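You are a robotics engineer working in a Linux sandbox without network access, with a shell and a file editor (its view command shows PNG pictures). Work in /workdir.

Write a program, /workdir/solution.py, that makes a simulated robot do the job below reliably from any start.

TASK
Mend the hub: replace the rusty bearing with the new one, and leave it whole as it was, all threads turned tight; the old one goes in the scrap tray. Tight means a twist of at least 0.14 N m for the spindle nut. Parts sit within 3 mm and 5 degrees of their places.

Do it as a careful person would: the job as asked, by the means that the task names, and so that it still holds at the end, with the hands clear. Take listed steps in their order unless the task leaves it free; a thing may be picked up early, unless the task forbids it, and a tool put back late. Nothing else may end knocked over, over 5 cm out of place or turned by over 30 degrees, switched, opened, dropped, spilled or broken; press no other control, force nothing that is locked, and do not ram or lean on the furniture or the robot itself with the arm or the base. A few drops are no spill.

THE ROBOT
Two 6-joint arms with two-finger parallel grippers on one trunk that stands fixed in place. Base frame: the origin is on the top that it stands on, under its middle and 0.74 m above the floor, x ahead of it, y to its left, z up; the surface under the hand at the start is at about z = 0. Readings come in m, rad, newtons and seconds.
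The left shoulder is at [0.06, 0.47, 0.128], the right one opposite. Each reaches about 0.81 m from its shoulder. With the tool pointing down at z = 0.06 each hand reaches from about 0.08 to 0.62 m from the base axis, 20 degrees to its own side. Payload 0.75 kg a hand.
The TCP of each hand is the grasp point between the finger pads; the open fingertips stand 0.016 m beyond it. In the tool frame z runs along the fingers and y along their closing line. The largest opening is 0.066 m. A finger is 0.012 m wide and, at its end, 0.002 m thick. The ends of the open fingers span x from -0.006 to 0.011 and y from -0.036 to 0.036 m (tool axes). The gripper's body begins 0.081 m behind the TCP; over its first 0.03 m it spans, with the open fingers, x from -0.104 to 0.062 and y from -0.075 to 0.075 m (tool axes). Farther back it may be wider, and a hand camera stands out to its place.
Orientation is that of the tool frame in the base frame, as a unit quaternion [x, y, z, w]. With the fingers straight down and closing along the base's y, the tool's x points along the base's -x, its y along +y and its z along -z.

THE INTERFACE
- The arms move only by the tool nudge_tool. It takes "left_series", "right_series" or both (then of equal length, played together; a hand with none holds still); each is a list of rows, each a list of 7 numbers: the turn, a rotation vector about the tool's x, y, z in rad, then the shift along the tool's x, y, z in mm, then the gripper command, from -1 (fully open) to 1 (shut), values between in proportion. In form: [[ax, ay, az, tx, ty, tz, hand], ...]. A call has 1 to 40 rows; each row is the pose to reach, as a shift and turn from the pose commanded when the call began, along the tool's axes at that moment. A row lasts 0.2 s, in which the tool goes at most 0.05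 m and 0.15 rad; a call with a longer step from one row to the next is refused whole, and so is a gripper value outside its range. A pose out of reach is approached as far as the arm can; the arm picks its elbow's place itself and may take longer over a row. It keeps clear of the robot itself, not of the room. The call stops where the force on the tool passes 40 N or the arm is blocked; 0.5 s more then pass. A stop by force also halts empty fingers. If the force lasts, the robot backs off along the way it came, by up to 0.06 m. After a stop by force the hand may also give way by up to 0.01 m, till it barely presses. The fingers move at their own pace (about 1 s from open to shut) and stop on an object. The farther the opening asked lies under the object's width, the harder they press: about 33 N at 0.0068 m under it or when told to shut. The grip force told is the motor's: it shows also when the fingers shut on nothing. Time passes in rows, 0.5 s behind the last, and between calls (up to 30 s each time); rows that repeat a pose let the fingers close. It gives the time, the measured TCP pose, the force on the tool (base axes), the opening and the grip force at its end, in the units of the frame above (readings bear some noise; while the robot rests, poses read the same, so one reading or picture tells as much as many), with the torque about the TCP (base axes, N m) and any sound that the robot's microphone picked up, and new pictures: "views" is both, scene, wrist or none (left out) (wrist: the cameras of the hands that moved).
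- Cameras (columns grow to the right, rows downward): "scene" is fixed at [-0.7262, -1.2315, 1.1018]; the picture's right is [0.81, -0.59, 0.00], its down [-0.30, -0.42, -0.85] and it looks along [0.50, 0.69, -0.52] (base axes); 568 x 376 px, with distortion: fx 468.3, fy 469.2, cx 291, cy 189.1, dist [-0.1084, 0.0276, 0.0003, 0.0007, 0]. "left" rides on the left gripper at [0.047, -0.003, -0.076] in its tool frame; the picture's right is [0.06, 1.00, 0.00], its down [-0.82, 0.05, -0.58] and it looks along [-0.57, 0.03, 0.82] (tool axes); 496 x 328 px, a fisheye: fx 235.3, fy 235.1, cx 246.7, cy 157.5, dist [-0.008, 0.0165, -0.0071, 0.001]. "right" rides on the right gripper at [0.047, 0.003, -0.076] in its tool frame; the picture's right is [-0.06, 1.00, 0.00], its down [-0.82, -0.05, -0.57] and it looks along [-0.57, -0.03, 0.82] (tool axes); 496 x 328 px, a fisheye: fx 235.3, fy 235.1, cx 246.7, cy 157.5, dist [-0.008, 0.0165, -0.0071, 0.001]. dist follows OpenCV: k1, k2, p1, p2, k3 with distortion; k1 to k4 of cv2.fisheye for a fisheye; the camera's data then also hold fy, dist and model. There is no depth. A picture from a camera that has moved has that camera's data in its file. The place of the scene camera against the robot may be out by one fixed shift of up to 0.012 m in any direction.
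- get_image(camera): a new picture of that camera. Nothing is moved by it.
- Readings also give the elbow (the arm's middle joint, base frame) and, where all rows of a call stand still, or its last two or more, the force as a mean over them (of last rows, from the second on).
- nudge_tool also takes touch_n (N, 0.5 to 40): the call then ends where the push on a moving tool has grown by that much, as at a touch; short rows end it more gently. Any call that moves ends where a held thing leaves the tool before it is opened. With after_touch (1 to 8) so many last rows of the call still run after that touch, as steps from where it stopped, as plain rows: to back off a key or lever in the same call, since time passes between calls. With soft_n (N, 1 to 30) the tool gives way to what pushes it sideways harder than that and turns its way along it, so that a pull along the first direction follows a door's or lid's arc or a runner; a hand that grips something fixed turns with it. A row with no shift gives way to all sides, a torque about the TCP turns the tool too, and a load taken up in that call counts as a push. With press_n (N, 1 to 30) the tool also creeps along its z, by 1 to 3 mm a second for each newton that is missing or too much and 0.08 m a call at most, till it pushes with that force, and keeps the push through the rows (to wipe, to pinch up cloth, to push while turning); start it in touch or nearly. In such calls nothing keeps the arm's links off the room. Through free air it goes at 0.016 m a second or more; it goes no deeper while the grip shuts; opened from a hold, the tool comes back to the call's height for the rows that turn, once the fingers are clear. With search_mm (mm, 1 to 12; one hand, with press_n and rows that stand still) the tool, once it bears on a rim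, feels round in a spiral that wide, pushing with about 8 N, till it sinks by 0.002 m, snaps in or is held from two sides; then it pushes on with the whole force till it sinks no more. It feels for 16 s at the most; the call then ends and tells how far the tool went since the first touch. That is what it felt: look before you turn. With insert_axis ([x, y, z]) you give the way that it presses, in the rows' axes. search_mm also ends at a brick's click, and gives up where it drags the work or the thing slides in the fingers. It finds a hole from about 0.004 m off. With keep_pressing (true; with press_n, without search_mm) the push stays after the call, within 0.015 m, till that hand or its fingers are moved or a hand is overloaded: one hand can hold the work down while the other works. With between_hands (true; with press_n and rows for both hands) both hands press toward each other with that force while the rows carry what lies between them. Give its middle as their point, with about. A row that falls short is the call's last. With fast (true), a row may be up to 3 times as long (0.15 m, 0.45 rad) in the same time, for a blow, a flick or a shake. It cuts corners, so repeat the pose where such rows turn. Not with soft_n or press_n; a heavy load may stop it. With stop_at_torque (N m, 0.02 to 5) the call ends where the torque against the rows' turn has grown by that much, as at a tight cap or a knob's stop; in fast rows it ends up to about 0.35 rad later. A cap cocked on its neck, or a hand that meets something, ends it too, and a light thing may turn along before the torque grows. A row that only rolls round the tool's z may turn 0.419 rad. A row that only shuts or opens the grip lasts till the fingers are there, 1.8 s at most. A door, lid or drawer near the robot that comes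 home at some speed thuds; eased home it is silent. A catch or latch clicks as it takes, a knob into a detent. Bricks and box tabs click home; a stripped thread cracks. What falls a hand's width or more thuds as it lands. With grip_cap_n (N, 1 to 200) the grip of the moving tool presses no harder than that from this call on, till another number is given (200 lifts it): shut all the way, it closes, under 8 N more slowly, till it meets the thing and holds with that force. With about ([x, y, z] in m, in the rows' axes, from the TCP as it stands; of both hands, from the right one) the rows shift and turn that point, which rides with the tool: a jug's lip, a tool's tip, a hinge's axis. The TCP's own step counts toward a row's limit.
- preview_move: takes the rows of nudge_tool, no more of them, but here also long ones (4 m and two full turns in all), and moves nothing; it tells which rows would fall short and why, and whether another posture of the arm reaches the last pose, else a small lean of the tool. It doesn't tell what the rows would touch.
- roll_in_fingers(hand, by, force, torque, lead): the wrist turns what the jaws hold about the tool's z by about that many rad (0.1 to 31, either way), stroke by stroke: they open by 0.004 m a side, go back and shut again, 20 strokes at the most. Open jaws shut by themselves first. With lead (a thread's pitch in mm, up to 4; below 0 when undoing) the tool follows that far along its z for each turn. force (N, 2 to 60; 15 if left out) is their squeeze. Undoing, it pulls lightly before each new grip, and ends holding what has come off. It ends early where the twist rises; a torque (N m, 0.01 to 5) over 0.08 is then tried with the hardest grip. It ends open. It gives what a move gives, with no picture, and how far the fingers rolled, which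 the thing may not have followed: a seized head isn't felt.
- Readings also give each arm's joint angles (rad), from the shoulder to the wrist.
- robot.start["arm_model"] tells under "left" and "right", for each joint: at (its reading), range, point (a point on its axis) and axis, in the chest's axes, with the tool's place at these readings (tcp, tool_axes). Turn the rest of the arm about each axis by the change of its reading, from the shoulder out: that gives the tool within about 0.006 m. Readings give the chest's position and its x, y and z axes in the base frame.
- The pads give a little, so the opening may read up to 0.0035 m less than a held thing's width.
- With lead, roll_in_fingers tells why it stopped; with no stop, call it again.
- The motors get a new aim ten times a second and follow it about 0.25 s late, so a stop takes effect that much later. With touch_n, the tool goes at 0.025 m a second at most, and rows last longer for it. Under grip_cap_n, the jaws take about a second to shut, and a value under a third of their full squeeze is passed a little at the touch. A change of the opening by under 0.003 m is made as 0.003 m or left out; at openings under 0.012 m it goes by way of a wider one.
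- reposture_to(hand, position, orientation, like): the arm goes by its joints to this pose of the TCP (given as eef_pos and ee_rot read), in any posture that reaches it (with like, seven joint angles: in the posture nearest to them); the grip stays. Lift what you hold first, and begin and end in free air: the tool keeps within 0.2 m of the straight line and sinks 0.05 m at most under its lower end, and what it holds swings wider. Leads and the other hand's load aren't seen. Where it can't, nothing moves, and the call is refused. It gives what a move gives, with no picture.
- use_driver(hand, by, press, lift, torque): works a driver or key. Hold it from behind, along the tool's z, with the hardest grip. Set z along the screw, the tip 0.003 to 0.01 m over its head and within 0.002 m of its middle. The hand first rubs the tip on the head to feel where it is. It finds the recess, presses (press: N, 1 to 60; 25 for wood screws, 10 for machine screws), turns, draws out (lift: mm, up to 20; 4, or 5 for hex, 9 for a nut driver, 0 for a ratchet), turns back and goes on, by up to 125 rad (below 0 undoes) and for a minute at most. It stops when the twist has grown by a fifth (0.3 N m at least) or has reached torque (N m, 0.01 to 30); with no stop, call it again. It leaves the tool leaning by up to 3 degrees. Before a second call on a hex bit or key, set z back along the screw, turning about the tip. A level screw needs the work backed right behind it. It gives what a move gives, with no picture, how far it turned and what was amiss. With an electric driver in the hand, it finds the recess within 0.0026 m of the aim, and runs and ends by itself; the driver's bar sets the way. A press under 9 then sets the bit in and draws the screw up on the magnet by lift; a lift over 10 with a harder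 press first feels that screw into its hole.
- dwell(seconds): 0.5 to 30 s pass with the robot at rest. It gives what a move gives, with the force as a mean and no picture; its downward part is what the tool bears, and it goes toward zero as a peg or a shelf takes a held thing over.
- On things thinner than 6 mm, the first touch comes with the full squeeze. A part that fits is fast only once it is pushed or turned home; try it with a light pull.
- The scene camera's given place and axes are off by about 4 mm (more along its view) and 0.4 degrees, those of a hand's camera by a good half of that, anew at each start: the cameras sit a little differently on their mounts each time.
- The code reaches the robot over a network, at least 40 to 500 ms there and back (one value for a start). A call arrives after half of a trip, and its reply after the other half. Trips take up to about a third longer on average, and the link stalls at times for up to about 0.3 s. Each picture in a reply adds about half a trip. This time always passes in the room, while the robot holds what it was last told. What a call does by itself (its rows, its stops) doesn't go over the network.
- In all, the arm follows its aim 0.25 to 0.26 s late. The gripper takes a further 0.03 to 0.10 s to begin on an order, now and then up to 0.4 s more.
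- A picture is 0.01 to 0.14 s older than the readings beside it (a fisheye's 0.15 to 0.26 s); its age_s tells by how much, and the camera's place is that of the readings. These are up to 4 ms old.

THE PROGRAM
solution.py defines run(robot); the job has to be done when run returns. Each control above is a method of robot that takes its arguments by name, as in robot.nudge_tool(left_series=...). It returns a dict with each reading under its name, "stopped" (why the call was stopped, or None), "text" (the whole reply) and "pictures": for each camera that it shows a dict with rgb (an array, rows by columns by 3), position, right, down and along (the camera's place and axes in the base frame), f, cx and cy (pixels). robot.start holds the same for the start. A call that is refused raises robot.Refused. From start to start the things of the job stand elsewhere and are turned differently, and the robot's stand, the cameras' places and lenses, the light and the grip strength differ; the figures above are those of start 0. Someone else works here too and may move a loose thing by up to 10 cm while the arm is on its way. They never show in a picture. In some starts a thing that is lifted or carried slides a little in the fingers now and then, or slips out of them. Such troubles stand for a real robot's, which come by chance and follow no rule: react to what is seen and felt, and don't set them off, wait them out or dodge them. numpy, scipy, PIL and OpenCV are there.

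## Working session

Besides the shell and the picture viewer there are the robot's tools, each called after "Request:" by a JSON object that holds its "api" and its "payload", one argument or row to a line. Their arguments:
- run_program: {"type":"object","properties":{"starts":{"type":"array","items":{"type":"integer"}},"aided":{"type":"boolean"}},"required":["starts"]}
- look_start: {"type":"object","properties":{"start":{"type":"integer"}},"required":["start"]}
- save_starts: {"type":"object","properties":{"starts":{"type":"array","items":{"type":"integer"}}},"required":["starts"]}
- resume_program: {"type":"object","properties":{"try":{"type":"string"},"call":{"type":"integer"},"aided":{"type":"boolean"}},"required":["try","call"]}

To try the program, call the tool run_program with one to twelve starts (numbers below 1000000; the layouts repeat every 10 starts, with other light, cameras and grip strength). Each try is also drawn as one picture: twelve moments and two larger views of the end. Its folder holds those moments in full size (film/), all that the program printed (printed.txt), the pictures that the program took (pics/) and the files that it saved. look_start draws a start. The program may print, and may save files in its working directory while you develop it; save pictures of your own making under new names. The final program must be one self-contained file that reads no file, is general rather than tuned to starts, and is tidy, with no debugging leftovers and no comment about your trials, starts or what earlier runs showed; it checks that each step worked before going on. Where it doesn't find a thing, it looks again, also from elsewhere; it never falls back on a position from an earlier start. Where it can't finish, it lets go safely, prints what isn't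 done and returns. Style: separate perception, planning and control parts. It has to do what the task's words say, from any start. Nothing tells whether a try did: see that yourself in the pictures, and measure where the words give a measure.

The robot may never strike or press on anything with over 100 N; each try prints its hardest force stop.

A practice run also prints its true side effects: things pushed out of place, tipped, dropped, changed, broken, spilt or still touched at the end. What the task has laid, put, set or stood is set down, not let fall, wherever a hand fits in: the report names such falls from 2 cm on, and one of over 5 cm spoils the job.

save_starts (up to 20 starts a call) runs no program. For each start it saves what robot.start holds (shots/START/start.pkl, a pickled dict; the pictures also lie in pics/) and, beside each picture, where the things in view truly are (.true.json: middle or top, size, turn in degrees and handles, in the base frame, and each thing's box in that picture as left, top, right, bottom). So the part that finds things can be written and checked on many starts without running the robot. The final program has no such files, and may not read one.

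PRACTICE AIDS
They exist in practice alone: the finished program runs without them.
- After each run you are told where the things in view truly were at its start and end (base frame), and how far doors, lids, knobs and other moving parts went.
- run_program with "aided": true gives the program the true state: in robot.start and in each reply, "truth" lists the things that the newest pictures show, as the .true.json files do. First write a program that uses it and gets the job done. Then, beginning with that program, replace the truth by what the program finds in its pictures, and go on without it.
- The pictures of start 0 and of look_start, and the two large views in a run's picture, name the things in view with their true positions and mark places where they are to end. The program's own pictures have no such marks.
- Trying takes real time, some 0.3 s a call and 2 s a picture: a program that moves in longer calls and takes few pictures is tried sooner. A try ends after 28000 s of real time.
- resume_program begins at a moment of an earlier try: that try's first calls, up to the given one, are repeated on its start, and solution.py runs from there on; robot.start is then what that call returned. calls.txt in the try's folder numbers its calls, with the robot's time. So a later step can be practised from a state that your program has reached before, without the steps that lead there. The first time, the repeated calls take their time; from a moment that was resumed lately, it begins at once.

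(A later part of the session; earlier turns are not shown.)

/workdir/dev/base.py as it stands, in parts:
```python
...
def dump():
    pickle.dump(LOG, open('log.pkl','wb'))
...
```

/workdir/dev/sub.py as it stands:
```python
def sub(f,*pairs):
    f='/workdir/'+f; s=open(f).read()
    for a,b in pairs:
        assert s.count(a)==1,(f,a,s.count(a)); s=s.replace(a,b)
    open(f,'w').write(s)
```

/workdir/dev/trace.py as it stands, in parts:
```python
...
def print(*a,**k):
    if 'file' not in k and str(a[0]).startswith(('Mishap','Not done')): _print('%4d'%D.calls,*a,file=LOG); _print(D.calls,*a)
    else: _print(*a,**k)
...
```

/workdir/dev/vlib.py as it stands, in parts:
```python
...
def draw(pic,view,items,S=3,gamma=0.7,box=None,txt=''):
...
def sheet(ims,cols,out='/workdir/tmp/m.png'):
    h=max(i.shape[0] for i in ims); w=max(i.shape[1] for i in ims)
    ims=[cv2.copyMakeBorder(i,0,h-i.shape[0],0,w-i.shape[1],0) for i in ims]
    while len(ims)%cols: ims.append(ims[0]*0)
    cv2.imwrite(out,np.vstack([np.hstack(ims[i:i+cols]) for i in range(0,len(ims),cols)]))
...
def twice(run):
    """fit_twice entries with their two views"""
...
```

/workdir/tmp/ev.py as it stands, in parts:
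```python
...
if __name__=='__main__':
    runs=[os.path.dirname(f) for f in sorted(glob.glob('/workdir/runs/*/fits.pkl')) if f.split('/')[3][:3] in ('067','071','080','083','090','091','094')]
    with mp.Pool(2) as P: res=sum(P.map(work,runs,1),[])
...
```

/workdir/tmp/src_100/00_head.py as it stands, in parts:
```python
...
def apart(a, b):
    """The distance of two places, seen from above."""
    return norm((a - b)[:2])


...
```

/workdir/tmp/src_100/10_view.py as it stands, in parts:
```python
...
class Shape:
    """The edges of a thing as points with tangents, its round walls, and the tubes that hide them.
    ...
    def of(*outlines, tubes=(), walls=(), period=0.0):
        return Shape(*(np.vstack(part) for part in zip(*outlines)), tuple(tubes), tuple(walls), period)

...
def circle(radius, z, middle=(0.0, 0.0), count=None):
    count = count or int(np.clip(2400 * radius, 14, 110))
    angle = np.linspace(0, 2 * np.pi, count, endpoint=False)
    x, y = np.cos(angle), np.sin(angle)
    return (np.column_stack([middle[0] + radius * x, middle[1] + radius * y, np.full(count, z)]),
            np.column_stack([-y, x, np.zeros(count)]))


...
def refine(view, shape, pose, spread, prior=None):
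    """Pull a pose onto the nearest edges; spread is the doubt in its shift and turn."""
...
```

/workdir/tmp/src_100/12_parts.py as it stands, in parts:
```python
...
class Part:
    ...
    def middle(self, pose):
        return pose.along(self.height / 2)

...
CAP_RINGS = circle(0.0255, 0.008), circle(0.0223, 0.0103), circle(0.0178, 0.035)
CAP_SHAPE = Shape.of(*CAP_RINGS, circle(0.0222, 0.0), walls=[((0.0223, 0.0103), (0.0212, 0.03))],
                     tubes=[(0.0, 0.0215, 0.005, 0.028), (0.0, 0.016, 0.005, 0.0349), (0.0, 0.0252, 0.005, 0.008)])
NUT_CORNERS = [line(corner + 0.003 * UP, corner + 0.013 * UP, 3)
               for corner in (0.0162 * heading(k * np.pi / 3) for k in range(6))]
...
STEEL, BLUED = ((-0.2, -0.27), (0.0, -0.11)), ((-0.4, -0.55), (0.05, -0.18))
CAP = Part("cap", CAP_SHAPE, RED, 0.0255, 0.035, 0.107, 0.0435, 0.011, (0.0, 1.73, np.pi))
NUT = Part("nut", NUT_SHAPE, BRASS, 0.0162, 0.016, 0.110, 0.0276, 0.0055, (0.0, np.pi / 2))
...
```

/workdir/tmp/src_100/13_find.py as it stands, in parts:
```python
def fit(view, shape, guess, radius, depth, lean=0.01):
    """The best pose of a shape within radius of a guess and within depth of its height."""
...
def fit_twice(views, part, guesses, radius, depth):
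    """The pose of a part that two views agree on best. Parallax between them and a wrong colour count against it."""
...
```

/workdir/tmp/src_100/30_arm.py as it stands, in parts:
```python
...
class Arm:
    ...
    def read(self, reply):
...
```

Request:
{"api": "run_program", "payload": {
  "starts": [118,119,120,121,122,123,124,125,126,127],
  "aided": true
}}

```text
start 118: the program ran to its end; ended at 2401 s after 1314 calls; force stops 4, the hardest at 40 N; side effects: none; picture: runs/100_start118/film.png
truly, at the start (base frame, m): new bearing middle [0.133, -0.157, 0.008], turned -139.0 degrees; four-stud hub middle [0.14, 0.05, 0.076], turned -90.0 degrees; red grease cap middle [0.14, 0.05, 0.125], turned -90.0 degrees; scrap tray top [0.139, 0.296, 0.004], turned -63.0 degrees; scrap tray middle [0.139, 0.296, 0.014], turned -63.0 degrees
truly, at the end (base frame, m): four-stud hub middle [0.14, 0.05, 0.076], turned -98.0 degrees; small outer bearing middle [0.14, 0.05, 0.098], turned -143.0 degrees; spindle washer middle [0.14, 0.05, 0.108], turned -76.0 degrees; spindle nut middle [0.14, 0.05, 0.118], turned -77.0 degrees; red grease cap middle [0.029, 0.156, 0.018], turned -123.0 degrees; rusty bearing middle [0.143, 0.3, 0.012], turned -76.0 degrees; scrap tray top [0.139, 0.296, 0.004], turned -63.0 degrees; scrap tray middle [0.139, 0.296, 0.014], turned -63.0 degrees; hub leaflet middle [0.398, 0.047, 0.133], turned -101.0 degrees
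   SAB 43 new bearing right hand [  -2.8 -208.6  183.5] -> ([19.0, -224.0, 8.0], 0)
43 Mishap: the right arm was stopped on its way: SAB.
   SAB 104 cap left hand [  8.3  95.  172. ] -> ([166.0, 136.0, 18.0], 180)
104 Mishap: the left arm was stopped on its way: SAB.
   SAB 459 new bearing right hand [  0.6   1.9 153.8] -> ([7.0, 6.0, 53.0], 0)
459 Mishap: the right arm was stopped: SAB.
667 Mishap: the outer bearing is not in its place.
912 Mishap: the cap is not where it was.
997 Mishap: the cap does not snap in.
1074 Mishap: the cap does not snap in.
1146 Mishap: the cap does not snap in.
1223 Mishap: the cap does not snap in.
1286 Mishap: the cap does not go down the spindle.
=== TROUBLE 19 1286 no more tries

start 119: the program ran to its end; ended at 1591 s after 838 calls; force stops 0; side effects: none; picture: runs/100_start119/film.png
truly, at the start (base frame, m): new bearing middle [0.158, -0.238, 0.008], turned -88.0 degrees; four-stud hub middle [0.14, 0.05, 0.076], turned -90.0 degrees; red grease cap middle [0.14, 0.05, 0.125], turned -90.0 degrees; scrap tray top [0.193, 0.287, 0.004], turned -74.0 degrees; hub leaflet middle [0.393, 0.109, 0.133], turned -90.0 degrees; scrap tray middle [0.193, 0.287, 0.014], turned -74.0 degrees
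truly, at the end (base frame, m): four-stud hub middle [0.14, 0.051, 0.076], turned -91.0 degrees; red grease cap middle [0.14, 0.051, 0.125], turned -88.0 degrees; rusty bearing middle [0.188, 0.293, 0.012], turned -81.0 degrees; scrap tray top [0.193, 0.287, 0.004], turned -74.0 degrees; scrap tray middle [0.193, 0.287, 0.014], turned -74.0 degrees; hub leaflet middle [0.393, 0.109, 0.133], turned -90.0 degrees
   SAB 361 new bearing right hand [  15.8 -278.7  163.6] -> ([36.0, -278.0, 8.0], 0)
361 Mishap: the right arm was stopped on its way: SAB.
436 Mishap: the spacer is not where it was.
=== finished 838

start 120: the program ran to its end; ended at 1768 s after 876 calls; force stops 0; side effects: hub spacer on the floor; picture: runs/100_start120/film.png
truly, at the start (base frame, m): new bearing middle [0.151, -0.19, 0.008], turned 143.0 degrees; four-stud hub middle [0.14, 0.05, 0.076], turned -90.0 degrees; red grease cap middle [0.14, 0.05, 0.125], turned -90.0 degrees; scrap tray top [0.054, 0.26, 0.004], turned -103.0 degrees; hub leaflet middle [0.447, 0.123, 0.133], turned -99.0 degrees; scrap tray middle [0.054, 0.26, 0.014], turned -103.0 degrees
truly, at the end (base frame, m): new bearing middle [0.151, -0.19, 0.008], turned 143.0 degrees; bearing spacer middle [-0.319, 0.185, -0.727], turned 125.0 degrees; four-stud hub middle [0.235, -0.101, 0.036], turned -86.0 degrees; small outer bearing middle [0.235, -0.101, 0.058], turned -79.0 degrees; spindle washer middle [0.239, 0.232, 0.002], turned -170.0 degrees; spindle nut middle [0.258, 0.139, 0.008], turned -91.0 degrees; red grease cap middle [0.172, 0.181, 0.018], turned 39.0 degrees; rusty bearing middle [0.14, 0.05, 0.053], turned -90.0 degrees; scrap tray top [0.054, 0.26, 0.004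], turned -103.0 degrees; scrap tray middle [0.054, 0.26, 0.014], turned -103.0 degrees; hub leaflet middle [0.447, 0.123, 0.133], turned -99.0 degrees
   SAB 299 spacer left hand [-183.    97.1  167.5] -> ([-459.0, 133.0, -727.0], 90)
299 Mishap: the left arm was stopped on its way: SAB.
385 Mishap: the spacer is not to be seen.
523 Mishap: the spacer is not to be seen.
653 Mishap: the spacer is not to be seen.
762 Mishap: the spacer is not to be seen.
871 Mishap: the spacer is not to be seen.
=== TROUBLE 11 871 no more tries

start 121: the program ran to its end; ended at 1886 s after 993 calls; force stops 0; side effects: none; picture: runs/100_start121/film.png
truly, at the start (base frame, m): new bearing middle [0.027, -0.176, 0.008], turned -72.0 degrees; four-stud hub middle [0.14, -0.05, 0.076], turned -90.0 degrees; red grease cap middle [0.14, -0.05, 0.125], turned -90.0 degrees; scrap tray top [0.164, 0.168, 0.004], turned -91.0 degrees; hub leaflet middle [0.416, 0.058, 0.133], turned -98.0 degrees; scrap tray middle [0.164, 0.168, 0.014], turned -91.0 degrees
truly, at the end (base frame, m): four-stud hub middle [0.139, -0.051, 0.076], turned -94.0 degrees; red grease cap middle [0.139, -0.051, 0.125], turned -98.0 degrees; rusty bearing middle [0.171, 0.163, 0.012], turned -85.0 degrees; scrap tray top [0.163, 0.168, 0.004], turned -91.0 degrees; scrap tray middle [0.163, 0.168, 0.014], turned -91.0 degrees; hub leaflet middle [0.416, 0.058, 0.133], turned -98.0 degrees
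35 Mishap: the new bearing is not where it was.
   SAB 409 rusty bearing left hand [ -0.4  -3.4 156.4] -> ([4.0, 3.0, 53.0], 0)
409 Mishap: the left arm was stopped on its way: SAB.
454 Mishap: the rusty bearing is not where it was.
   SAB 543 new bearing right hand [  0.6   0.3 157.9] -> ([4.0, 3.0, 53.0], 0)
543 Mishap: the right arm was stopped: SAB.
   SAB 893 cap right hand [-171.3 -116.4  171.4] -> ([-166.0, -118.0, 18.0], 0)
893 Mishap: the right arm was stopped on its way: SAB.
=== finished 993

start 122: the program ran to its end; ended at 1422 s after 777 calls; force stops 0; side effects: none; picture: runs/100_start122/film.png
truly, at the start (base frame, m): new bearing middle [0.181, 0.196, 0.008], turned 2.0 degrees; four-stud hub middle [0.16, 0.05, 0.076], turned 90.0 degrees; red grease cap middle [0.16, 0.05, 0.125], turned 90.0 degrees; scrap tray top [0.132, -0.114, 0.004], turned 97.0 degrees
truly, at the end (base frame, m): four-stud hub middle [0.159, 0.051, 0.076], turned 89.0 degrees; red grease cap middle [0.159, 0.051, 0.125], turned -77.0 degrees; rusty bearing middle [0.128, -0.116, 0.012], turned 118.0 degrees; scrap tray top [0.132, -0.114, 0.004], turned 97.0 degrees; scrap tray middle [0.132, -0.114, 0.014], turned 97.0 degrees
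   SAB 375 new bearing left hand [ 0.1 -1.  82.7] -> ([4.0, 4.0, 53.0], 0)
375 Mishap: the left arm was stopped: SAB.
=== finished 777

start 123: the program ran to its end; ended at 1519 s after 841 calls; force stops 0; side effects: none; picture: runs/100_start123/film.png
truly, at the start (base frame, m): new bearing middle [0.212, 0.185, 0.008], turned 31.0 degrees; four-stud hub middle [0.16, 0.05, 0.076], turned 90.0 degrees; red grease cap middle [0.16, 0.05, 0.125], turned 90.0 degrees; scrap tray top [0.024, -0.187, 0.004], turned 101.0 degrees
truly, at the end (base frame, m): four-stud hub middle [0.161, 0.051, 0.076], turned 90.0 degrees; red grease cap middle [0.161, 0.051, 0.125], turned 97.0 degrees; rusty bearing middle [0.027, -0.193, 0.012], turned 109.0 degrees; scrap tray top [0.024, -0.186, 0.004], turned 101.0 degrees; scrap tray middle [0.024, -0.186, 0.014], turned 101.0 degrees
   SAB 185 washer left hand [127.5  97.1  35.5] -> ([132.0, 94.0, 2.0], 0)
185 Mishap: the left arm was stopped on its way: SAB.
412 Mishap: the spacer is not where it was.
   SAB 593 washer left hand [ 10.1  41.4 158.3] -> ([1.0, 167.0, 2.0], 0)
593 Mishap: the left arm was stopped on its way: SAB.
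=== finished 841

start 124: the program ran to its end; ended at 1525 s after 826 calls; force stops 0; side effects: none; picture: runs/100_start124/film.png
truly, at the start (base frame, m): new bearing middle [0.132, -0.12, 0.008], turned 32.0 degrees; four-stud hub middle [0.14, 0.05, 0.076], turned -90.0 degrees; red grease cap middle [0.14, 0.05, 0.125], turned -90.0 degrees; scrap tray top [0.085, 0.246, 0.004], turned -79.0 degrees; hub leaflet middle [0.388, 0.146, 0.133], turned -81.0 degrees; scrap tray middle [0.085, 0.246, 0.014], turned -79.0 degrees
truly, at the end (base frame, m): four-stud hub middle [0.14, 0.051, 0.076], turned -90.0 degrees; red grease cap middle [0.14, 0.051, 0.125], turned -109.0 degrees; rusty bearing middle [0.084, 0.244, 0.012], turned -96.0 degrees; scrap tray top [0.085, 0.246, 0.004], turned -79.0 degrees; scrap tray middle [0.085, 0.246, 0.014], turned -79.0 degrees; hub leaflet middle [0.388, 0.146, 0.133], turned -81.0 degrees
   SAB 380 new bearing right hand [ -1.    2.1 152.5] -> ([0.0, -3.0, 53.0], 0)
380 Mishap: the right arm was stopped on its way: SAB.
   SAB 745 cap left hand [  2.6  -1.9 158.8] -> ([1.0, -3.0, 125.0], 0)
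745 Mishap: the left arm was stopped: SAB.
=== finished 826

start 125: the program ran to its end; ended at 888 s after 408 calls; force stops 2, the hardest at 47 N; side effects: none; picture: runs/100_start125/film.png
truly, at the start (base frame, m): new bearing middle [0.183, -0.159, 0.008], turned 12.0 degrees; four-stud hub middle [0.14, 0.05, 0.076], turned -90.0 degrees; red grease cap middle [0.14, 0.05, 0.125], turned -90.0 degrees; scrap tray top [0.086, 0.222, 0.004], turned -100.0 degrees; hub leaflet middle [0.417, 0.171, 0.133], turned -105.0 degrees; scrap tray middle [0.086, 0.222, 0.014], turned -100.0 degrees
truly, at the end (base frame, m): new bearing middle [0.276, -0.119, 0.008], turned -74.0 degrees; four-stud hub middle [0.14, 0.05, 0.076], turned -95.0 degrees; small outer bearing middle [0.14, 0.05, 0.098], turned -95.0 degrees; spindle washer middle [0.14, 0.05, 0.108], turned -95.0 degrees; spindle nut middle [0.053, 0.071, 0.014], turned -18.0 degrees; red grease cap middle [0.209, 0.182, 0.018], turned -163.0 degrees; scrap tray top [0.086, 0.222, 0.004], turned -100.0 degrees; scrap tray middle [0.086, 0.222, 0.014], turned -100.0 degrees; hub leaflet middle [0.417, 0.171, 0.133], turned -105.0 degrees
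   SAB 169 nut left hand [-92.3  95.4 160.9] -> ([-89.0, 22.0, 14.0], 90)
169 Mishap: the left arm was stopped on its way: SAB.
305 Mishap: the left hand does not get to its place.
328 Mishap: the left hand does not get to its place.
352 Mishap: the left hand does not get to its place.
375 Mishap: the left hand does not get to its place.
403 Mishap: the left arm was stopped on its way: stopped in row 4 (left hand): the force on the tool passed its limit at 40 N (the readings are from after the stop); the commanded pose is now the measured one.
=== TROUBLE 5 403 no more tries

start 126: the program ran to its end; ended at 1689 s after 921 calls; force stops 0; side effects: none; picture: runs/100_start126/film.png
truly, at the start (base frame, m): new bearing middle [0.143, -0.106, 0.008], turned 159.0 degrees; four-stud hub middle [0.14, 0.05, 0.076], turned -90.0 degrees; red grease cap middle [0.14, 0.05, 0.125], turned -90.0 degrees; scrap tray top [0.069, 0.278, 0.004], turned -91.0 degrees
truly, at the end (base frame, m): four-stud hub middle [0.14, 0.051, 0.076], turned -90.0 degrees; red grease cap middle [0.14, 0.051, 0.125], turned -84.0 degrees; rusty bearing middle [0.068, 0.28, 0.012], turned -103.0 degrees; scrap tray top [0.069, 0.278, 0.004], turned -91.0 degrees; scrap tray middle [0.069, 0.278, 0.014], turned -91.0 degrees; hub leaflet middle [0.432, 0.073, 0.133], turned -101.0 degrees
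   SAB 413 new bearing right hand [ -50.9 -185.   161.2] -> ([-104.0, -236.0, 8.0], 0)
413 Mishap: the right arm was stopped on its way: SAB.
   SAB 507 spacer left hand [ -1.2  -1.4 172.6] -> ([1.0, 2.0, 75.0], 0)
507 Mishap: the left arm was stopped: SAB.
   SAB 677 washer left hand [ -0.4   2.3 144. ] -> ([1.0, 2.0, 108.0], 0)
677 Mishap: the left arm was stopped on its way: SAB.
=== finished 921

start 127: the program ran to its end; ended at 1630 s after 841 calls; force stops 0; side effects: none; picture: runs/100_start127/film.png
truly, at the start (base frame, m): new bearing middle [0.247, -0.062, 0.008], turned 151.0 degrees; four-stud hub middle [0.14, 0.05, 0.076], turned -90.0 degrees; red grease cap middle [0.14, 0.05, 0.125], turned -90.0 degrees; scrap tray top [0.178, 0.32, 0.004], turned -70.0 degrees; scrap tray middle [0.178, 0.32, 0.014], turned -70.0 degrees; hub leaflet middle [0.427, 0.148, 0.133], turned -85.0 degrees
truly, at the end (base frame, m): four-stud hub middle [0.14, 0.05, 0.076], turned -90.0 degrees; red grease cap middle [0.14, 0.05, 0.125], turned -85.0 degrees; rusty bearing middle [0.179, 0.324, 0.012], turned -96.0 degrees; scrap tray top [0.178, 0.319, 0.004], turned -70.0 degrees; scrap tray middle [0.178, 0.319, 0.014], turned -70.0 degrees; hub leaflet middle [0.427, 0.148, 0.133], turned -85.0 degrees
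   SAB 387 new bearing right hand [ -0.4   4.3 158.7] -> ([1.0, -0.0, 53.0], 0)
387 Mishap: the right arm was stopped: SAB.
   SAB 763 cap left hand [  0.4  -3.4 170.1] -> ([2.0, 1.0, 126.0], 0)
763 Mishap: the left arm was stopped: SAB.
=== finished 841
```

```bash
cd /workdir && awk '/=== step 19/,0' runs/100_start118/trace.txt | awk '$1>=905 && $1<=1080' | grep -v -E '^ *[0-9]+ +(> gauge|> draw_up|!! None|> reaches|< reaches|> examine|< examine|> survey|< survey|> find_ch|> take|> reach_for|> mount|> fetch)' | cut -c1-170 | head -150
```

```text
 909      . settle n1  l [284.8 173.1  98.1] off[ 1.4 -0.1  1.1] F[1. 0. 5.] Tz0.29 w0.0656
 910      ~ fit pic 910 P([284.1 173.8   1.6] tilt 0.0 yaw 0 s0.42) d grease cap d[-14.9  -6.2   1.1] t180 y-1.0
 911      . settle n1  l [281.1 174.8  62.2] off[ 1.3 -0.8  0.4] F[ 0. -3.  5.] Tz0.18 w0.0656
 912      ~ fit pic 912 P([282.2 174.4  -1.2] tilt 0.1 yaw -0 s0.27) d grease cap d[-16.8  -5.6  -1.7] t180 y-1.0
 912 Mishap: the cap is not where it was.
 912  > recover cap
 917   > locate cap
 921     . settle n1  l [283.  193.3  90.2] off[ 0.6 -1.1  1.3] F[-0. -1.  6.] Tz0.19 w0.0656
 927     . settle n2  l [279.  151.3  87.7] off[ 2.5  0.5 -1.2] F[ 0. -3.  6.] Tz0.24 w0.0656
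 928     ~ fit_twice pic 928 P([287.9 171.7   2.2] tilt 0.4 yaw 0 s0.58) d grease cap d[-11.1  -8.3   1.7] t180 y-1.0
 928      > grasps left cap P([287.9 171.7   2.2] tilt 0.0 yaw 0 s0.58) 0.066 (arr)
 928      < grasps ((-3.274 0.3) (-3.274 0.6) (-3.013 0.6) (0.129 -0.75))
 930      . settle n1  l [281.2 172.7  96.4] off[-1.6  0.3 -0.6] F[-0.  0. -7.] Tz-0.09 w0.0656
 931      ~ fit pic 931 P([293.2 171.8   4.3] tilt 0.2 yaw 0 s0.47) d grease cap d[-5.8 -8.2  3.8] t180 y-1.0
 932      . settle n1  l [289.5 172.3  65.5] off[ 1.5 -0.3  1.2] F[-0. -2.  6.] Tz0.09 w0.0656
 933      ~ fit pic 933 P([294.3 171.7   4.2] tilt 0.3 yaw 0 s0.54) d grease cap d[-4.7 -8.3  3.7] t180 y-1.0
 935      . settle n2  l [289.  172.9  29.8] off[-0.5  0.5 -0.4] F[ 1. -2.  6.] Tz0.17 w0.0656
 935     < reach_for P([294.3 171.7   4.2] tilt 0.3 yaw 0 s0.54)
 936     . jaws n1  l [288.9 173.1  29.6] off[-0.6  0.7 -0.6] F[-1.  0.  7.] Tz0.08 w0.0478
 938       W red grease cap [0.296, 0.182, 0.035] tilt 178 yaw -1.0 was [0.299, 0.18, 0.018] -1.0
 938       ~ fit_held pic 938 P([286.6 174.3  20.8] tilt 12.1 yaw 0 s0.66) d grease cap d[-9.4 -7.7  3.3] t178 y-1.0
 938    > park
 938     > set_down [20.0, 150.0, 0.0]
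 943      . settle n2  l [ 15.6 154.2  43.8] off[-0.3  1.  -0.2] F[-0. -2.  6.] Tz0.18 w0.0478
 944        .. l [ 15.5 154.1  39.2] off[-0.4  0.9 -0.8] F[ 0. -1.  6.] Tz0.16 w0.0478
 945        .. l [ 15.5 153.7  35.4] off[-0.4  0.5 -0.6] F[-1. -1.  6.] Tz0.22 w0.0478
 946        .. l [ 15.2 153.5  31.1] off[-0.7  0.3 -0.9] F[-1. -2.  5.] Tz0.19 w0.0478
 947        .. l [ 15.5 152.3  29.2] off[-0.4 -0.9  1.2] F[-2. -2. 10.] Tz0.19 w0.0478
 948        .. l [ 16.7 150.7  27.6] off[ 0.8 -2.5  3.6] F[-1. -4. 12.] Tz0.19 w0.0478
 948      . lower n5 True l [ 16.7 150.7  27.6] off[ 0.8 -2.5  3.6] F[-1. -4. 12.] Tz0.19 w0.0478
 948      > let_go
 950       . jaws n1  l [ 16.7 150.2  27.5] off[ 0.  -0.5 -0.1] F[-3. -4.  2.] Tz0.18 w0.0637
 951      > grasps left cap P([ 21.2 146.8   1.4] tilt 0.0 yaw -30 s0.00) 0.066 ()
 951      < grasps ((-3.522 0) (-4.046 0) (-2.737 0) (-0.119 0))
 957      . settle n2  l [ 20.2 147.7  97.8] off[ 1.3 -0.   0.4] F[-1. -2.  6.] Tz0.09 w0.0637
 958      W red grease cap [0.036, 0.152, 0.018] tilt 180 yaw -32.0 was [0.296, 0.182, 0.035] -1.0
 958      ~ fit pic 958 P([ 30.6 142.6  10.1] tilt 0.2 yaw -30 s0.43) d grease cap d[-5.4 -9.4  9.6] t180 y-32.0
 959      . settle n1  l [ 27.2 142.8  71.6] off[-1.1 -0.7  0.3] F[-1. -2.  6.] Tz0.08 w0.0637
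 960      ~ fit pic 960 P([ 29.4 144.1   5. ] tilt 0.1 yaw -30 s0.46) d grease cap d[-6.6 -7.9  4.5] t180 y-32.0
 963      . settle n3  l [ 26.8 144.4  31.9] off[-0.6 -0.6  0. ] F[-1. -3.  5.] Tz-0.08 w0.0637
 963     < reach_for P([ 29.4 144.1   5. ] tilt 0.1 yaw -30 s0.46)
 964     . jaws n1  l [ 26.8 144.6  31.4] off[-0.6 -0.4 -0.5] F[0. 1. 7.] Tz0.04 w0.0462
 966       W red grease cap [0.036, 0.152, 0.035] tilt 179 yaw -33.0 was [0.036, 0.152, 0.018] -32.0
 966       ~ fit_held pic 966 P([ 28.9 144.7  20.9] tilt 0.3 yaw -30 s0.47) d grease cap d[-7.1 -7.3  3.4] t179 y-33.0
 966   < fetch left
 966   > press_on
 966    > bring_over 0.13
 970     . settle n1  l [132.8  41.9 159.3] off[-0.9 -0.9  0.9] F[ 1. -3.  5.] Tz0.01 w0.0462
 971      W red grease cap [0.139, 0.047, 0.145] tilt 180 yaw 89.0 was [0.036, 0.152, 0.035] -33.0
 971      ~ fit_held pic 971 P([132.6  43.1 130.8] tilt 0.5 yaw 92 s0.56) d grease cap d[-6.4 -3.9  3.3] t180 y89.0
 975     . settle n4  l [133.4  43.2 158.3] off[-0.2  0.1 -0.2] F[-0.  1.  3.] Tz-0.02 w0.0462
 975    > slide_down 0.111 0.014
 976       .. l [133.8  43.3 157.5] off[0.2 0.2 2. ] F[ 1. -2.  5.] Tz0.04 w0.0462
 977       .. l [133.5  43.2 156.7] off[-0.1  0.1  4.2] F[ 1. -7. 18.] Tz0.02 w0.0459
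 977     . lower n2 True l [133.5  43.2 156.7] off[-0.1  0.1  4.2] F[ 1. -7. 18.] Tz0.02 w0.0459
 978     . feel_down n1  l [133.3  43.  151.4] off[0. 0. 0.] F[-5.  7.  6.] Tz0.04 w0.0451
 979       .. l [133.5  42.9 151.3] off[ 0.2 -0.1  2.9] F[-5.  7. 11.] Tz0.03 w0.0451
 980       .. l [134.4  42.3 150.9] off[ 1.1 -0.7  5.5] F[-3. -4. 20.] Tz0.01 w0.0451
 980     . lower n2 True l [134.4  42.3 150.9] off[ 1.1 -0.7  5.5] F[-3. -4. 20.] Tz0.01 w0.0451
 981     . feel_down n1  l [137.3  38.1 143.3] off[0. 0. 0.] F[-5. 15. 10.] Tz0.03 w0.0432
 982      .. l [137.4  37.3 143.3] off[ 0.1 -0.8  2. ] F[-2.  6. 16.] Tz-0.01 w0.0432
 983      .. l [137.9  35.9 142.7] off[ 0.6 -2.2  3.4] F[-1.  1. 17.] Tz0.02 w0.0429
 984      .. l [138.3  33.9 142.1] off[ 1.  -4.2  4.8] F[-1. -4. 18.] Tz0.02 w0.0429
 985      .. l [138.4  33.6 141.6] off[ 1.1 -4.5  6.3] F[-1. -3. 20.] Tz0.02 w0.0427
 986      .. l [138.2  34.  138.7] off[ 0.9 -4.1  5.4] F[-1. -3. 19.] Tz-0.02 w0.0421
 987      .. l [138.4  33.1 134.8] off[ 1.1 -5.   3.5] F[-1. -7. 20.] Tz0.05 w0.0413
 988      .. l [138.5  32.6 134.3] off[ 1.2 -5.5  5. ] F[-0. -7. 20.] Tz0.03 w0.0413
 989      .. l [138.4  33.3 131.9] off[ 1.1 -4.8  4.6] F[-0. -6. 19.] Tz0.04 w0.0408
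 990      .. l [138.7  32.8 131.1] off[ 1.4 -5.3  5.8] F[-1. -4. 19.] Tz0.03 w0.0405
 991      .. l [138.8  32.5 130.7] off[ 1.5 -5.6  7.4] F[  1. -10.  25.] Tz0.09 w0.0405
 992      .. l [138.9  32.5 130.7] off[ 1.6 -5.6  9.4] F[  0. -10.  28.] Tz0.13 w0.0405
 993      .. l [138.9  32.5 130.7] off[ 1.6 -5.6 11.4] F[-1. -9. 32.] Tz0.10 w0.0405
 994      .. l [139.6  32.2 130.6] off[ 2.3 -5.9 13.3] F[-1. -8. 33.] Tz0.12 w0.0405
 995      .. l [139.9  31.9 130.7] off[ 2.6 -6.2 15.4] F[ -1. -10.  37.] Tz0.09 w0.0405
 996      .. l [140.   31.8 130.7] off[ 2.7 -6.3 17.4] F[ 0. -8. 38.] Tz0.07 w0.0405
 997    !! stopped in row 4 (left hand): the force on the tool passed its limit at 40 N (the readings are from after the stop); the commanded pose is now the measured one
 997      .. l [139.2  32.3 130.9] off[0. 0. 0.] F[-1.  2.  1.] Tz0.04 w0.0405
 997 Mishap: the cap does not snap in.
 997  > recover cap
 998   > comes_free
 999      .. l [139.5  32.3 133.6] off[ 0.3  0.  -1.3] F[-0.  2. -7.] Tz-0.04 w0.0405
1000      .. l [139.1  32.5 135.7] off[-0.1  0.2 -3.2] F[-1.  2. -8.] Tz0.00 w0.0405
1000   < comes_free True
1001      .. l [139.3  32.4 138.4] off[ 0.2 -0.1 -1.3] F[-0.  0. -8.] Tz0.04 w0.0405
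1002      .. l [139.5  32.3 141.2] off[ 0.4 -0.2 -2.5] F[ 0. -0. -8.] Tz0.02 w0.0405
1003      .. l [139.9  32.1 145.2] off[ 0.8 -0.4 -2.5] F[-0.  1. -8.] Tz-0.01 w0.0405
1004      .. l [140.2  31.7 149.6] off[ 1.1 -0.8 -2.1] F[ 1. -1. -7.] Tz-0.02 w0.0405
1006     W red grease cap [0.146, 0.043, 0.179] tilt 165 yaw 87.0 was [0.139, 0.047, 0.145] 89.0
1006     ~ fit_held pic 1006 P([134.9  35.9 136.6] tilt 6.0 yaw 91 s0.14) 
1006   > park
1006    > set_down [20.0, 150.0, 0.0]
1010     . settle n1  l [ 19.  150.9  49.3] off[0.3 0.3 2.6] F[-2. -1.  5.] Tz0.06 w0.0405
1011       .. l [ 19.2 150.8  45.7] off[0.5 0.2 3. ] F[ 1. -2.  7.] Tz0.05 w0.0405
1012       .. l [ 18.8 150.8  41.2] off[0.1 0.2 2.5] F[ 0. -2.  6.] Tz0.03 w0.0405
1013       .. l [ 19.2 150.5  37.4] off[ 0.5 -0.1  2.7] F[ 0. -2.  6.] Tz0.04 w0.0405
1014       .. l [ 19.  150.8  32.8] off[0.3 0.2 2.1] F[-0. -0.  5.] Tz0.03 w0.0405
1015       .. l [ 18.9 150.2  29.1] off[ 0.2 -0.4  2.4] F[ 0. -2.  6.] Tz0.03 w0.0405
1016       .. l [ 18.8 149.9  25. ] off[ 0.1 -0.7  2.3] F[ 0. -1.  6.] Tz0.01 w0.0405
1017       .. l [ 19.  150.4  21.4] off[ 0.3 -0.2  2.7] F[-0. -2.  5.] Tz0.03 w0.0405
1018       .. l [ 19.1 150.   17.4] off[ 0.4 -0.6  2.7] F[ 1. -2.  5.] Tz0.06 w0.0405
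1019       .. l [ 19.  150.   17.3] off[ 0.3 -0.6  6.6] F[-0.  0. 22.] Tz-0.02 w0.0405
1019     . lower n9 True l [ 19.  150.   17.3] off[ 0.3 -0.6  6.6] F[-0.  0. 22.] Tz-0.02 w0.0405
1019     > let_go
1021      . jaws n1  l [ 19.6 151.3  17.8] off[0.6 1.3 0.5] F[-1. -3. -1.] Tz-0.01 w0.0564
1026      > grasps left cap P([ 20.3 151.7 -11. ] tilt 0.0 yaw -30 s0.00) 0.066 ()
1026      < grasps ((-4.05 0) (-3.527 0) (-3.003 0) (-3.265 0))
1036      . settle n2  l [ 22.9 151.3  86.5] off[0.  0.4 1.1] F[-1. -1.  6.] Tz0.03 w0.0659
1037      W red grease cap [0.034, 0.153, 0.018] tilt 180 yaw -28.0 was [0.146, 0.043, 0.179] 87.0
1037      ~ fit pic 1037 P([ 23.3 146.6   3.1] tilt 0.2 yaw -30 s0.49) d grease cap d[-10.7  -6.4   2.6] t180 y-28.0
1038      . settle n1  l [ 25.5 147.   63.9] off[-0.3  0.6 -0.4] F[-1. -1.  5.] Tz0.07 w0.0659
1039      ~ fit pic 1039 P([ 23.4 146.9   3.5] tilt 0.3 yaw -30 s0.53) d grease cap d[-10.6  -6.1   3. ] t180 y-28.0
1041      . settle n2  l [ 25.4 146.4  29.6] off[-0.8  0.  -1.2] F[-1. -2.  5.] Tz0.06 w0.0659
1041     < reach_for P([ 23.4 146.9   3.5] tilt 0.3 yaw -30 s0.53)
1042     . jaws n1  l [ 25.4 146.5  29.4] off[-0.8  0.1 -1.4] F[-0. -0.  8.] Tz-0.04 w0.0470
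1044       W red grease cap [0.033, 0.155, 0.035] tilt 179 yaw -28.0 was [0.034, 0.153, 0.018] -28.0
1044       ~ fit_held pic 1044 P([ 23.  148.2  20.5] tilt 0.5 yaw -30 s0.48) d grease cap d[-10.   -6.8   3. ] t179 y-28.0
1044   < fetch left
1044   > press_on
1044    > bring_over 0.13
1048     . settle n1  l [134.3  40.9 157.5] off[ 0.5 -1.   0.9] F[-0. -3.  5.] Tz0.04 w0.0470
1049      W red grease cap [0.141, 0.047, 0.146] tilt 179 yaw -102.0 was [0.033, 0.155, 0.035] -28.0
1049      ~ fit_held pic 1049 P([133.9  43.2 131. ] tilt 0.3 yaw -104 s0.51) d grease cap d[-7.1 -3.8  2.5] t179 y-102.0
1051     . settle n2  l [134.4  41.9 156.7] off[ 0.4 -0.1  0.4] F[ 0. -2.  6.] Tz0.05 w0.0470
1051    > slide_down 0.111 0.014
1052       .. l [134.7  41.4 154.7] off[ 0.7 -0.6  1.4] F[ 0. -6. 14.] Tz0.00 w0.0470
1053       .. l [133.8  41.2 154.1] off[-0.2 -0.8  3.8] F[ 2. -9. 16.] Tz-0.02 w0.0467
1054       .. l [134.   41.3 152.4] off[-0.  -0.7  5.1] F[  1. -10.  18.] Tz-0.01 w0.0462
1054     . lower n3 True l [134.   41.3 152.4] off[-0.  -0.7  5.1] F[  1. -10.  18.] Tz-0.01 w0.0462
1055     !! stopped in row 3 (left hand): it sank and bears again, or is held from two sides; the commanded pose is now the measured one the left tool went since the firs
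1055     . feel_down n1  l [136.9  34.6 144.7] off[0. 0. 0.] F[ 1.  3. -2.] Tz0.02 w0.0432
1056       .. l [137.2  33.6 144.2] off[ 0.3 -1.   2.5] F[ 1. -6. 16.] Tz0.01 w0.0432
1057       .. l [137.5  32.6 144. ] off[ 0.6 -2.   5.3] F[ 1. -7. 16.] Tz-0.01 w0.0432
1058       .. l [137.5  32.  141.9] off[ 0.6 -2.6  6.2] F[ 1. -8. 18.] Tz0.00 w0.0429
1059       .. l [137.7  31.7 141.7] off[ 0.8 -2.9  9. ] F[ 1. -6. 20.] Tz0.03 w0.0427
1059     . lower n4 True l [137.7  31.7 141.7] off[ 0.8 -2.9  9. ] F[ 1. -6. 20.] Tz0.03 w0.0427
1060      .. l [137.8  30.8 140.8] off[ 0.9 -3.8 10.1] F[ 2. -9. 22.] Tz0.01 w0.0427
1061      .. l [137.9  30.7 139.9] off[ 1.  -3.9 11.2] F[  2. -10.  22.] Tz0.01 w0.0424
1062      .. l [137.9  30.5 139.9] off[ 1.  -4.1 13.2] F[ 1. -9. 24.] Tz-0.04 w0.0424
1063      .. l [138.   29.8 139.7] off[ 1.1 -4.8 15. ] F[  1. -10.  20.] Tz0.01 w0.0424
1064      .. l [137.6  29.7 137.4] off[ 0.7 -4.9 14.7] F[-0. -7. 20.] Tz0.05 w0.0418
1065      .. l [137.9  29.  135.1] off[ 1.  -5.6 14.4] F[ 0. -7. 21.] Tz0.00 w0.0416
1066      .. l [137.4  30.5 131.7] off[ 0.5 -4.1 13. ] F[-0. -8. 20.] Tz-0.02 w0.0410
1067      .. l [137.7  29.8 130.6] off[ 0.8 -4.8 13.9] F[ 1. -9. 26.] Tz0.08 w0.0405
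1068      .. l [137.8  29.7 130.6] off[ 0.9 -4.9 15.9] F[ 1. -6. 29.] Tz0.11 w0.0405
1069      .. l [137.8  29.6 130.6] off[ 0.9 -5.  17.9] F[ 0. -9. 31.] Tz0.09 w0.0405
1070      .. l [137.9  29.6 130.6] off[ 1.  -5.  19.9] F[-0. -9. 32.] Tz0.07 w0.0405
1071      .. l [138.2  29.4 130.5] off[ 1.3 -5.2 21.8] F[ 1. -5. 35.] Tz0.08 w0.0405
1072      .. l [138.2  29.3 130.5] off[ 1.3 -5.3 23.8] F[-0. -6. 38.] Tz0.05 w0.0405
1073      .. l [138.   29.3 130.5] off[ 1.1 -5.3 25.8] F[ 0. -5. 39.] Tz0.06 w0.0405
1074    !! stopped in row 2 (left hand): the force on the tool passed its limit at 40 N (the readings are from after the stop); the commanded pose is now the measured one
```

```bash
cd /workdir && cat > tmp/v4.py <<'E'
import sys; sys.path.insert(0,'/workdir/dev')
from vlib import *
ims=[]
for e,vs,part,g in twice('/workdir/runs/100_start118'):
    if part is CAP and e['truth'] and apart(np.array(e['truth']['centre']),g[0].place)<0.04:
        out=[]
        for t in (0,np.pi):
            p=fit_twice(vs,CAP,[x for x in g if abs(x.tilt-t)<0.1],*e['args']); out.append((CAP.middle(p).round(4),round(p.score,2)))
            ims.append(draw(vs[0].pic,vs[0],[(CAP.shape,p)],S=3,box=110,txt='%.0f %.2f'%(np.degrees(p.tilt),p.score)))
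        ims.append(draw(vs[1].pic,vs[1],[(CAP.shape,p)],S=3,box=110))
        print(e['truth']['centre'],e['truth']['tilt'],out)
sheet(ims[:9],3)
E
python3 tmp/v4.py
```

```text
[0.299, 0.18, 0.018] 180 [(array([0.2938, 0.166 , 0.0158]), np.float64(0.36)), (array([0.2924, 0.1657, 0.0169]), np.float64(0.36))]
[0.299, 0.18, 0.018] 180 [(array([0.2879, 0.1717, 0.0193]), np.float64(0.58)), (array([0.288 , 0.1715, 0.0202]), np.float64(0.44))]
[0.299, 0.18, 0.018] 180 [(array([0.288 , 0.1718, 0.0197]), np.float64(0.58)), (array([0.288 , 0.1714, 0.0205]), np.float64(0.45))]
```

View /workdir/tmp/m.png

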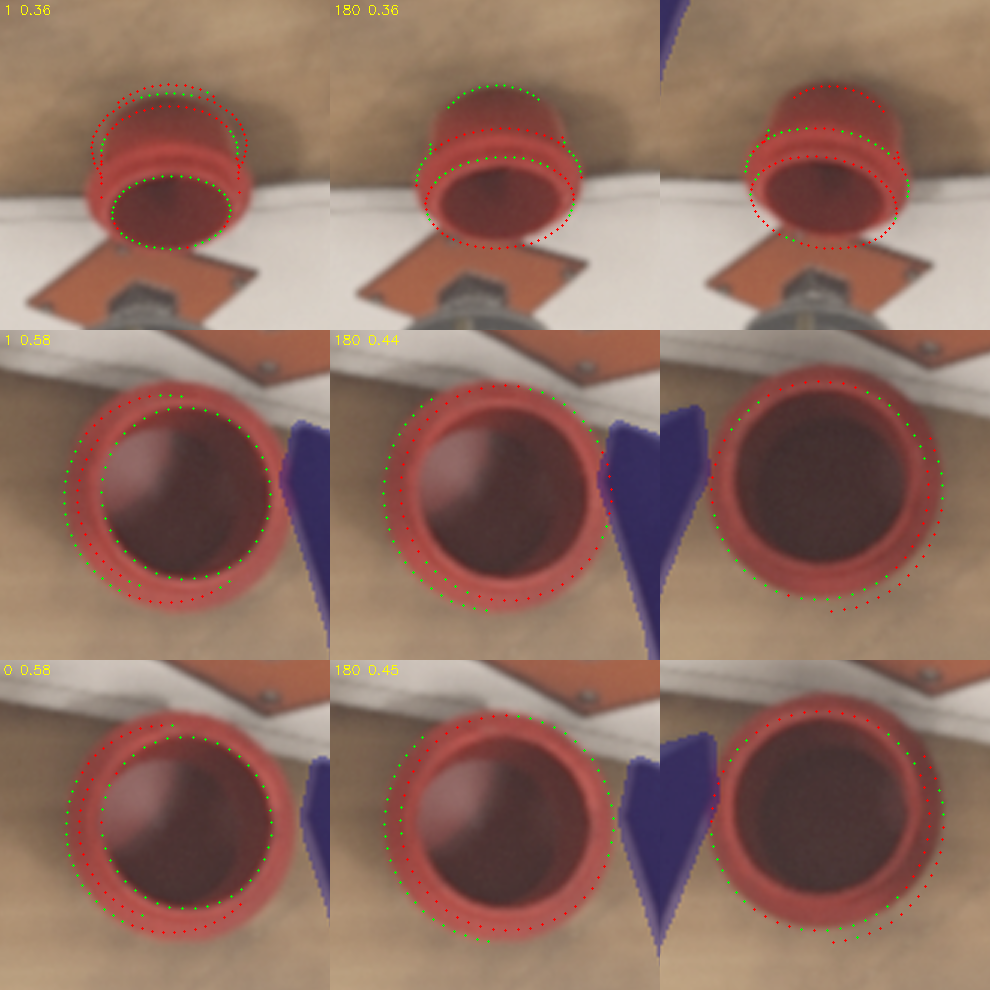

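```bash
cd /workdir && cat > tmp/v5.py <<'E'
import sys; sys.path.insert(0,'/workdir/dev')
from vlib import *
import itertools
def make(mouth=0.018,skirt=0.0205,fl=0.0255,fz=0.006):
    return Shape.of(circle(fl,fz),circle(0.0223,0.0103),circle(0.0178,0.035),circle(mouth,0.0),*([circle(skirt,0.0)] if skirt else []), walls=CAP_SHAPE.walls,
       tubes=[(0.0, 0.0215, 0.005, 0.028), (0.0, 0.016, 0.005, 0.0349), (0.0, fl-0.0003, 0.005, 0.008),(0.0,0.0203,0.0,0.006)])
obs=[]
for run in glob.glob('/workdir/runs/*/fits.pkl'):
    run=os.path.dirname(run)
    if 'grease cap' not in ''.join(l for l in open(run+'/trace.txt') if ' W red' in l and not ' tilt 0 ' in l and ('tilt 18' in l or 'tilt 9' in l or 'tilt 10' in l)): continue
    try:
      for e,vs,part,g in twice(run):
        if part is CAP and e['truth'] and apart(np.array(e['truth']['centre']),np.mean([CAP.middle(x) for x in g],axis=0))<0.035:
            print(run,e['truth']['centre'],e['truth']['tilt']); obs.append((vs,g,e))
    except Exception as x: print(run,x)
pickle.dump([([ (v.pic,vars(v.camera),v.usable,v.chroma) for v in vs],[vars(x) for x in g],e) for vs,g,e in obs],open('/workdir/tmp/capobs.pkl','wb'))
up=[]
for vs,g,e in obs:
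    if e['truth']['tilt']>170:
        P=replace(CAP,tipped=make()); p=fit_twice(vs,P,[x for x in g if x.tilt>3],*e['args']); print(p.score)
        up+=[(vs[0],p),(vs[1],fit(vs[1],P.tipped,p,0.006,0.002,0.04))]
res=[]
for a in itertools.product((0.0175,0.018,0.0185),(0,0.02,0.021,0.022),(0.025,0.0255),(0.004,0.006,0.008)):
    sh=make(*a); sp=np.r_[[0.003]*3,[0.03]*3]
    sc=[refine(v,sh,refine(v,sh,p,sp),sp) for v,p in up]; res.append((np.mean([s.score for s in sc]),a,sc))
res.sort(key=lambda r:-r[0])
for r in res[:12]: print(round(r[0],3),r[1],[round(s.score,2) for s in r[2]])
sh=make(*res[0][1])
sheet([draw(v.pic,v,[(sh,p)],S=3,box=110) for (v,_),p in zip(up,res[0][2])][:6],3)
E
python3 tmp/v5.py
```

```text
Traceback (most recent call last):
  File "/workdir/tmp/v5.py", line 10, in <module>
    if 'grease cap' not in ''.join(l for l in open(run+'/trace.txt') if ' W red' in l and not ' tilt 0 ' in l and ('tilt 18' in l or 'tilt 9' in l or 'tilt 10' in l)): continue
                                              ~~~~^^^^^^^^^^^^^^^^^^
FileNotFoundError: [Errno 2] No such file or directory: '/workdir/runs/038_start6/trace.txt'
```

View /workdir/tmp/m.png

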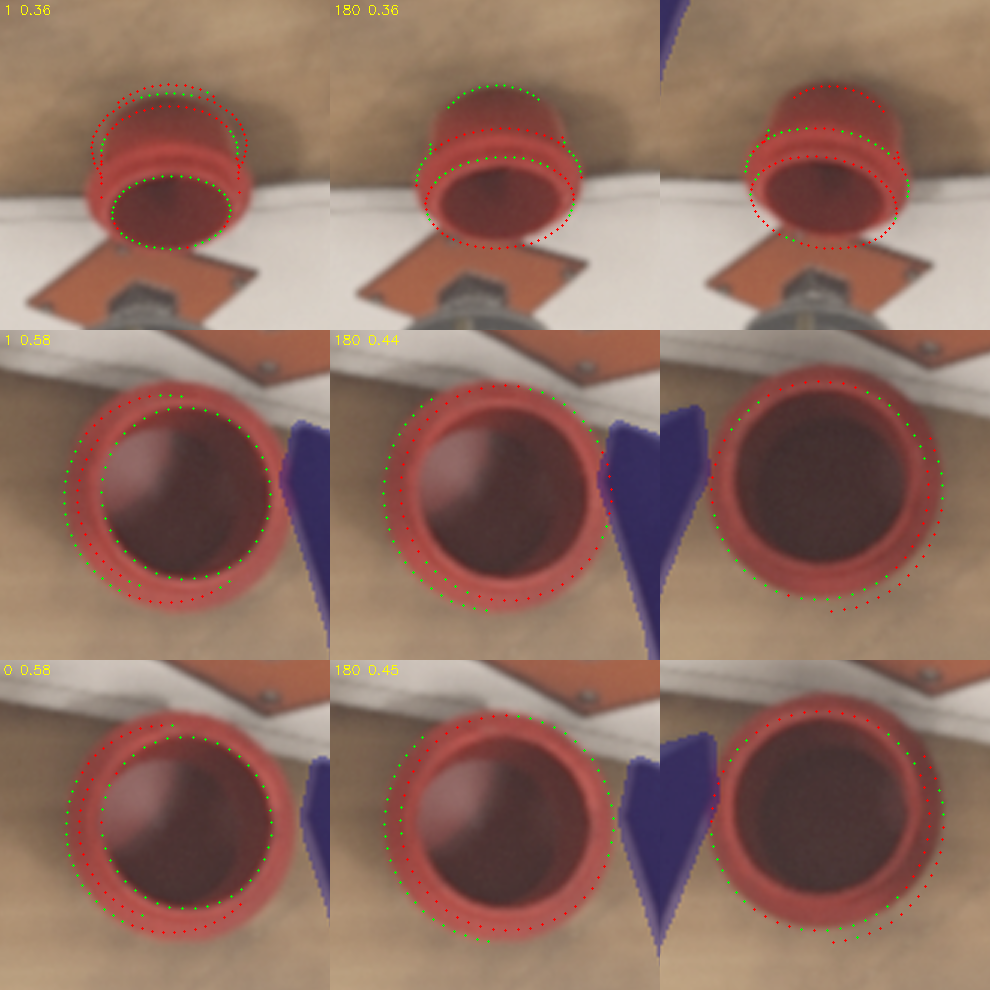

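```bash
cd /workdir && python3 - <<'E'
s=open('tmp/v5.py').read()
a=s.index("    if 'grease cap' not in"); b=s.index("    try:")
s=s[:a]+"    if not os.path.exists(run+'/trace.txt') or '> examine cap' not in open(run+'/trace.txt').read(): continue\n"+s[b:]
open('tmp/v5.py','w').write(s)
E
python3 tmp/v5.py
```

```text
/workdir/runs/094_start116 [0.257, 0.199, 0.018] 0
/workdir/runs/086_start75 [0.269, 0.093, 0.018] 0
/workdir/runs/067_start2 [0.292, 0.115, 0.018] 0
/workdir/runs/100_start127 [0.141, 0.051, 0.126] 0
/workdir/runs/100_start121 [-0.03, -0.171, 0.018] 0
/workdir/runs/091_start101 [0.007, -0.23, 0.018] 0
/workdir/runs/100_start124 [0.141, 0.05, 0.125] 0
/workdir/runs/100_start118 [0.299, 0.18, 0.018] 180
/workdir/runs/100_start118 [0.299, 0.18, 0.018] 180
/workdir/runs/100_start118 [0.299, 0.18, 0.018] 180
/workdir/runs/086_start73 [0.287, 0.213, 0.024] 99
/workdir/runs/086_start73 [0.287, 0.213, 0.024] 99
0.5702058135460113
0.6839305510007457
0.6930897506757411
0.831 (0.018, 0, 0.0255, 0.006) [0.78, 0.77, 0.85, 0.87, 0.84, 0.87]
0.828 (0.018, 0, 0.025, 0.008) [0.7, 0.71, 0.87, 0.91, 0.87, 0.92]
0.828 (0.018, 0, 0.0255, 0.008) [0.68, 0.67, 0.89, 0.93, 0.87, 0.94]
0.816 (0.018, 0, 0.025, 0.006) [0.73, 0.72, 0.84, 0.87, 0.85, 0.87]
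0.816 (0.0185, 0, 0.0255, 0.008) [0.7, 0.71, 0.85, 0.89, 0.84, 0.9]
0.803 (0.0175, 0, 0.025, 0.008) [0.62, 0.63, 0.87, 0.92, 0.85, 0.93]
0.803 (0.0185, 0, 0.0255, 0.006) [0.75, 0.74, 0.81, 0.84, 0.83, 0.85]
0.789 (0.0175, 0, 0.025, 0.006) [0.71, 0.73, 0.81, 0.83, 0.81, 0.84]
0.768 (0.018, 0, 0.025, 0.004) [0.58, 0.59, 0.84, 0.87, 0.85, 0.88]
0.765 (0.0185, 0, 0.0255, 0.004) [0.55, 0.58, 0.84, 0.88, 0.86, 0.89]
0.72 (0.0175, 0, 0.0255, 0.008) [0.62, 0.62, 0.76, 0.79, 0.75, 0.78]
0.719 (0.0185, 0, 0.025, 0.008) [0.74, 0.74, 0.7, 0.69, 0.71, 0.73]
```

```bash
cd /workdir && python3 - <<'E'
import sys; sys.path.insert(0,'dev')
from sub import sub
sub('src/12_parts.py',
('''NUT_CORNERS = ''','''TIPPED_CAP = Shape.of(circle(0.0255, 0.007), *CAP_RINGS[1:], circle(0.018, 0.0), walls=CAP_SHAPE.walls,
                      tubes=[*CAP_SHAPE.tubes, (0.0, 0.0203, 0.0, 0.006)])
NUT_CORNERS = '''),
('''(0.0, 1.73, np.pi))''','''(0.0, 1.73, np.pi), TIPPED_CAP)'''))
E
cat > tmp/v6.py <<'E'
import sys; sys.path.insert(0,'/workdir/dev')
from vlib import *
for run in '094_start116 086_start75 067_start2 100_start121 091_start101 100_start118 086_start73'.split():
  for e,vs,part,g in twice('/workdir/runs/'+run):
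    if part is CAP and e['truth'] and apart(np.array(e['truth']['centre']),np.mean([CAP.middle(x) for x in g],axis=0))<0.035:
        out=[]
        for t in CAP.rests:
            p=fit_twice(vs,CAP,[x for x in g if abs(x.tilt-t)<0.1],*e['args']); out.append((round(np.degrees(p.tilt)),round(float(p.score),2)))
        print(run,e['truth']['centre'],e['truth']['tilt'],out,'was',round(e['pose']['score'],2))
E
python3 tmp/v6.py
```

```text
094_start116 [0.257, 0.199, 0.018] 0 [(0, 0.6), (99, 0.24), (180, 0.47)] was 0.6
086_start75 [0.269, 0.093, 0.018] 0 [(1, 0.58), (99, 0.22), (180, 0.36)] was 0.58
067_start2 [0.292, 0.115, 0.018] 0 [(1, 0.74), (98, 0.23), (180, 0.44)] was 0.73
100_start121 [-0.03, -0.171, 0.018] 0 [(1, 0.62), (99, 0.26), (179, 0.44)] was 0.62
091_start101 [0.007, -0.23, 0.018] 0 [(1, 0.67), (99, 0.21), (179, 0.52)] was 0.67
100_start118 [0.299, 0.18, 0.018] 180 [(1, 0.36), (100, 0.37), (179, 0.74)] was 0.37
100_start118 [0.299, 0.18, 0.018] 180 [(1, 0.58), (99, 0.19), (180, 0.89)] was 0.58
100_start118 [0.299, 0.18, 0.018] 180 [(0, 0.58), (99, 0.23), (180, 0.89)] was 0.58
086_start73 [0.287, 0.213, 0.024] 99 [(0, 0.2), (99, 0.51), (180, 0.06)] was 0.47
086_start73 [0.287, 0.213, 0.024] 99 [(0, 0.21), (99, 0.48), (180, -0.26)] was 0.45
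```

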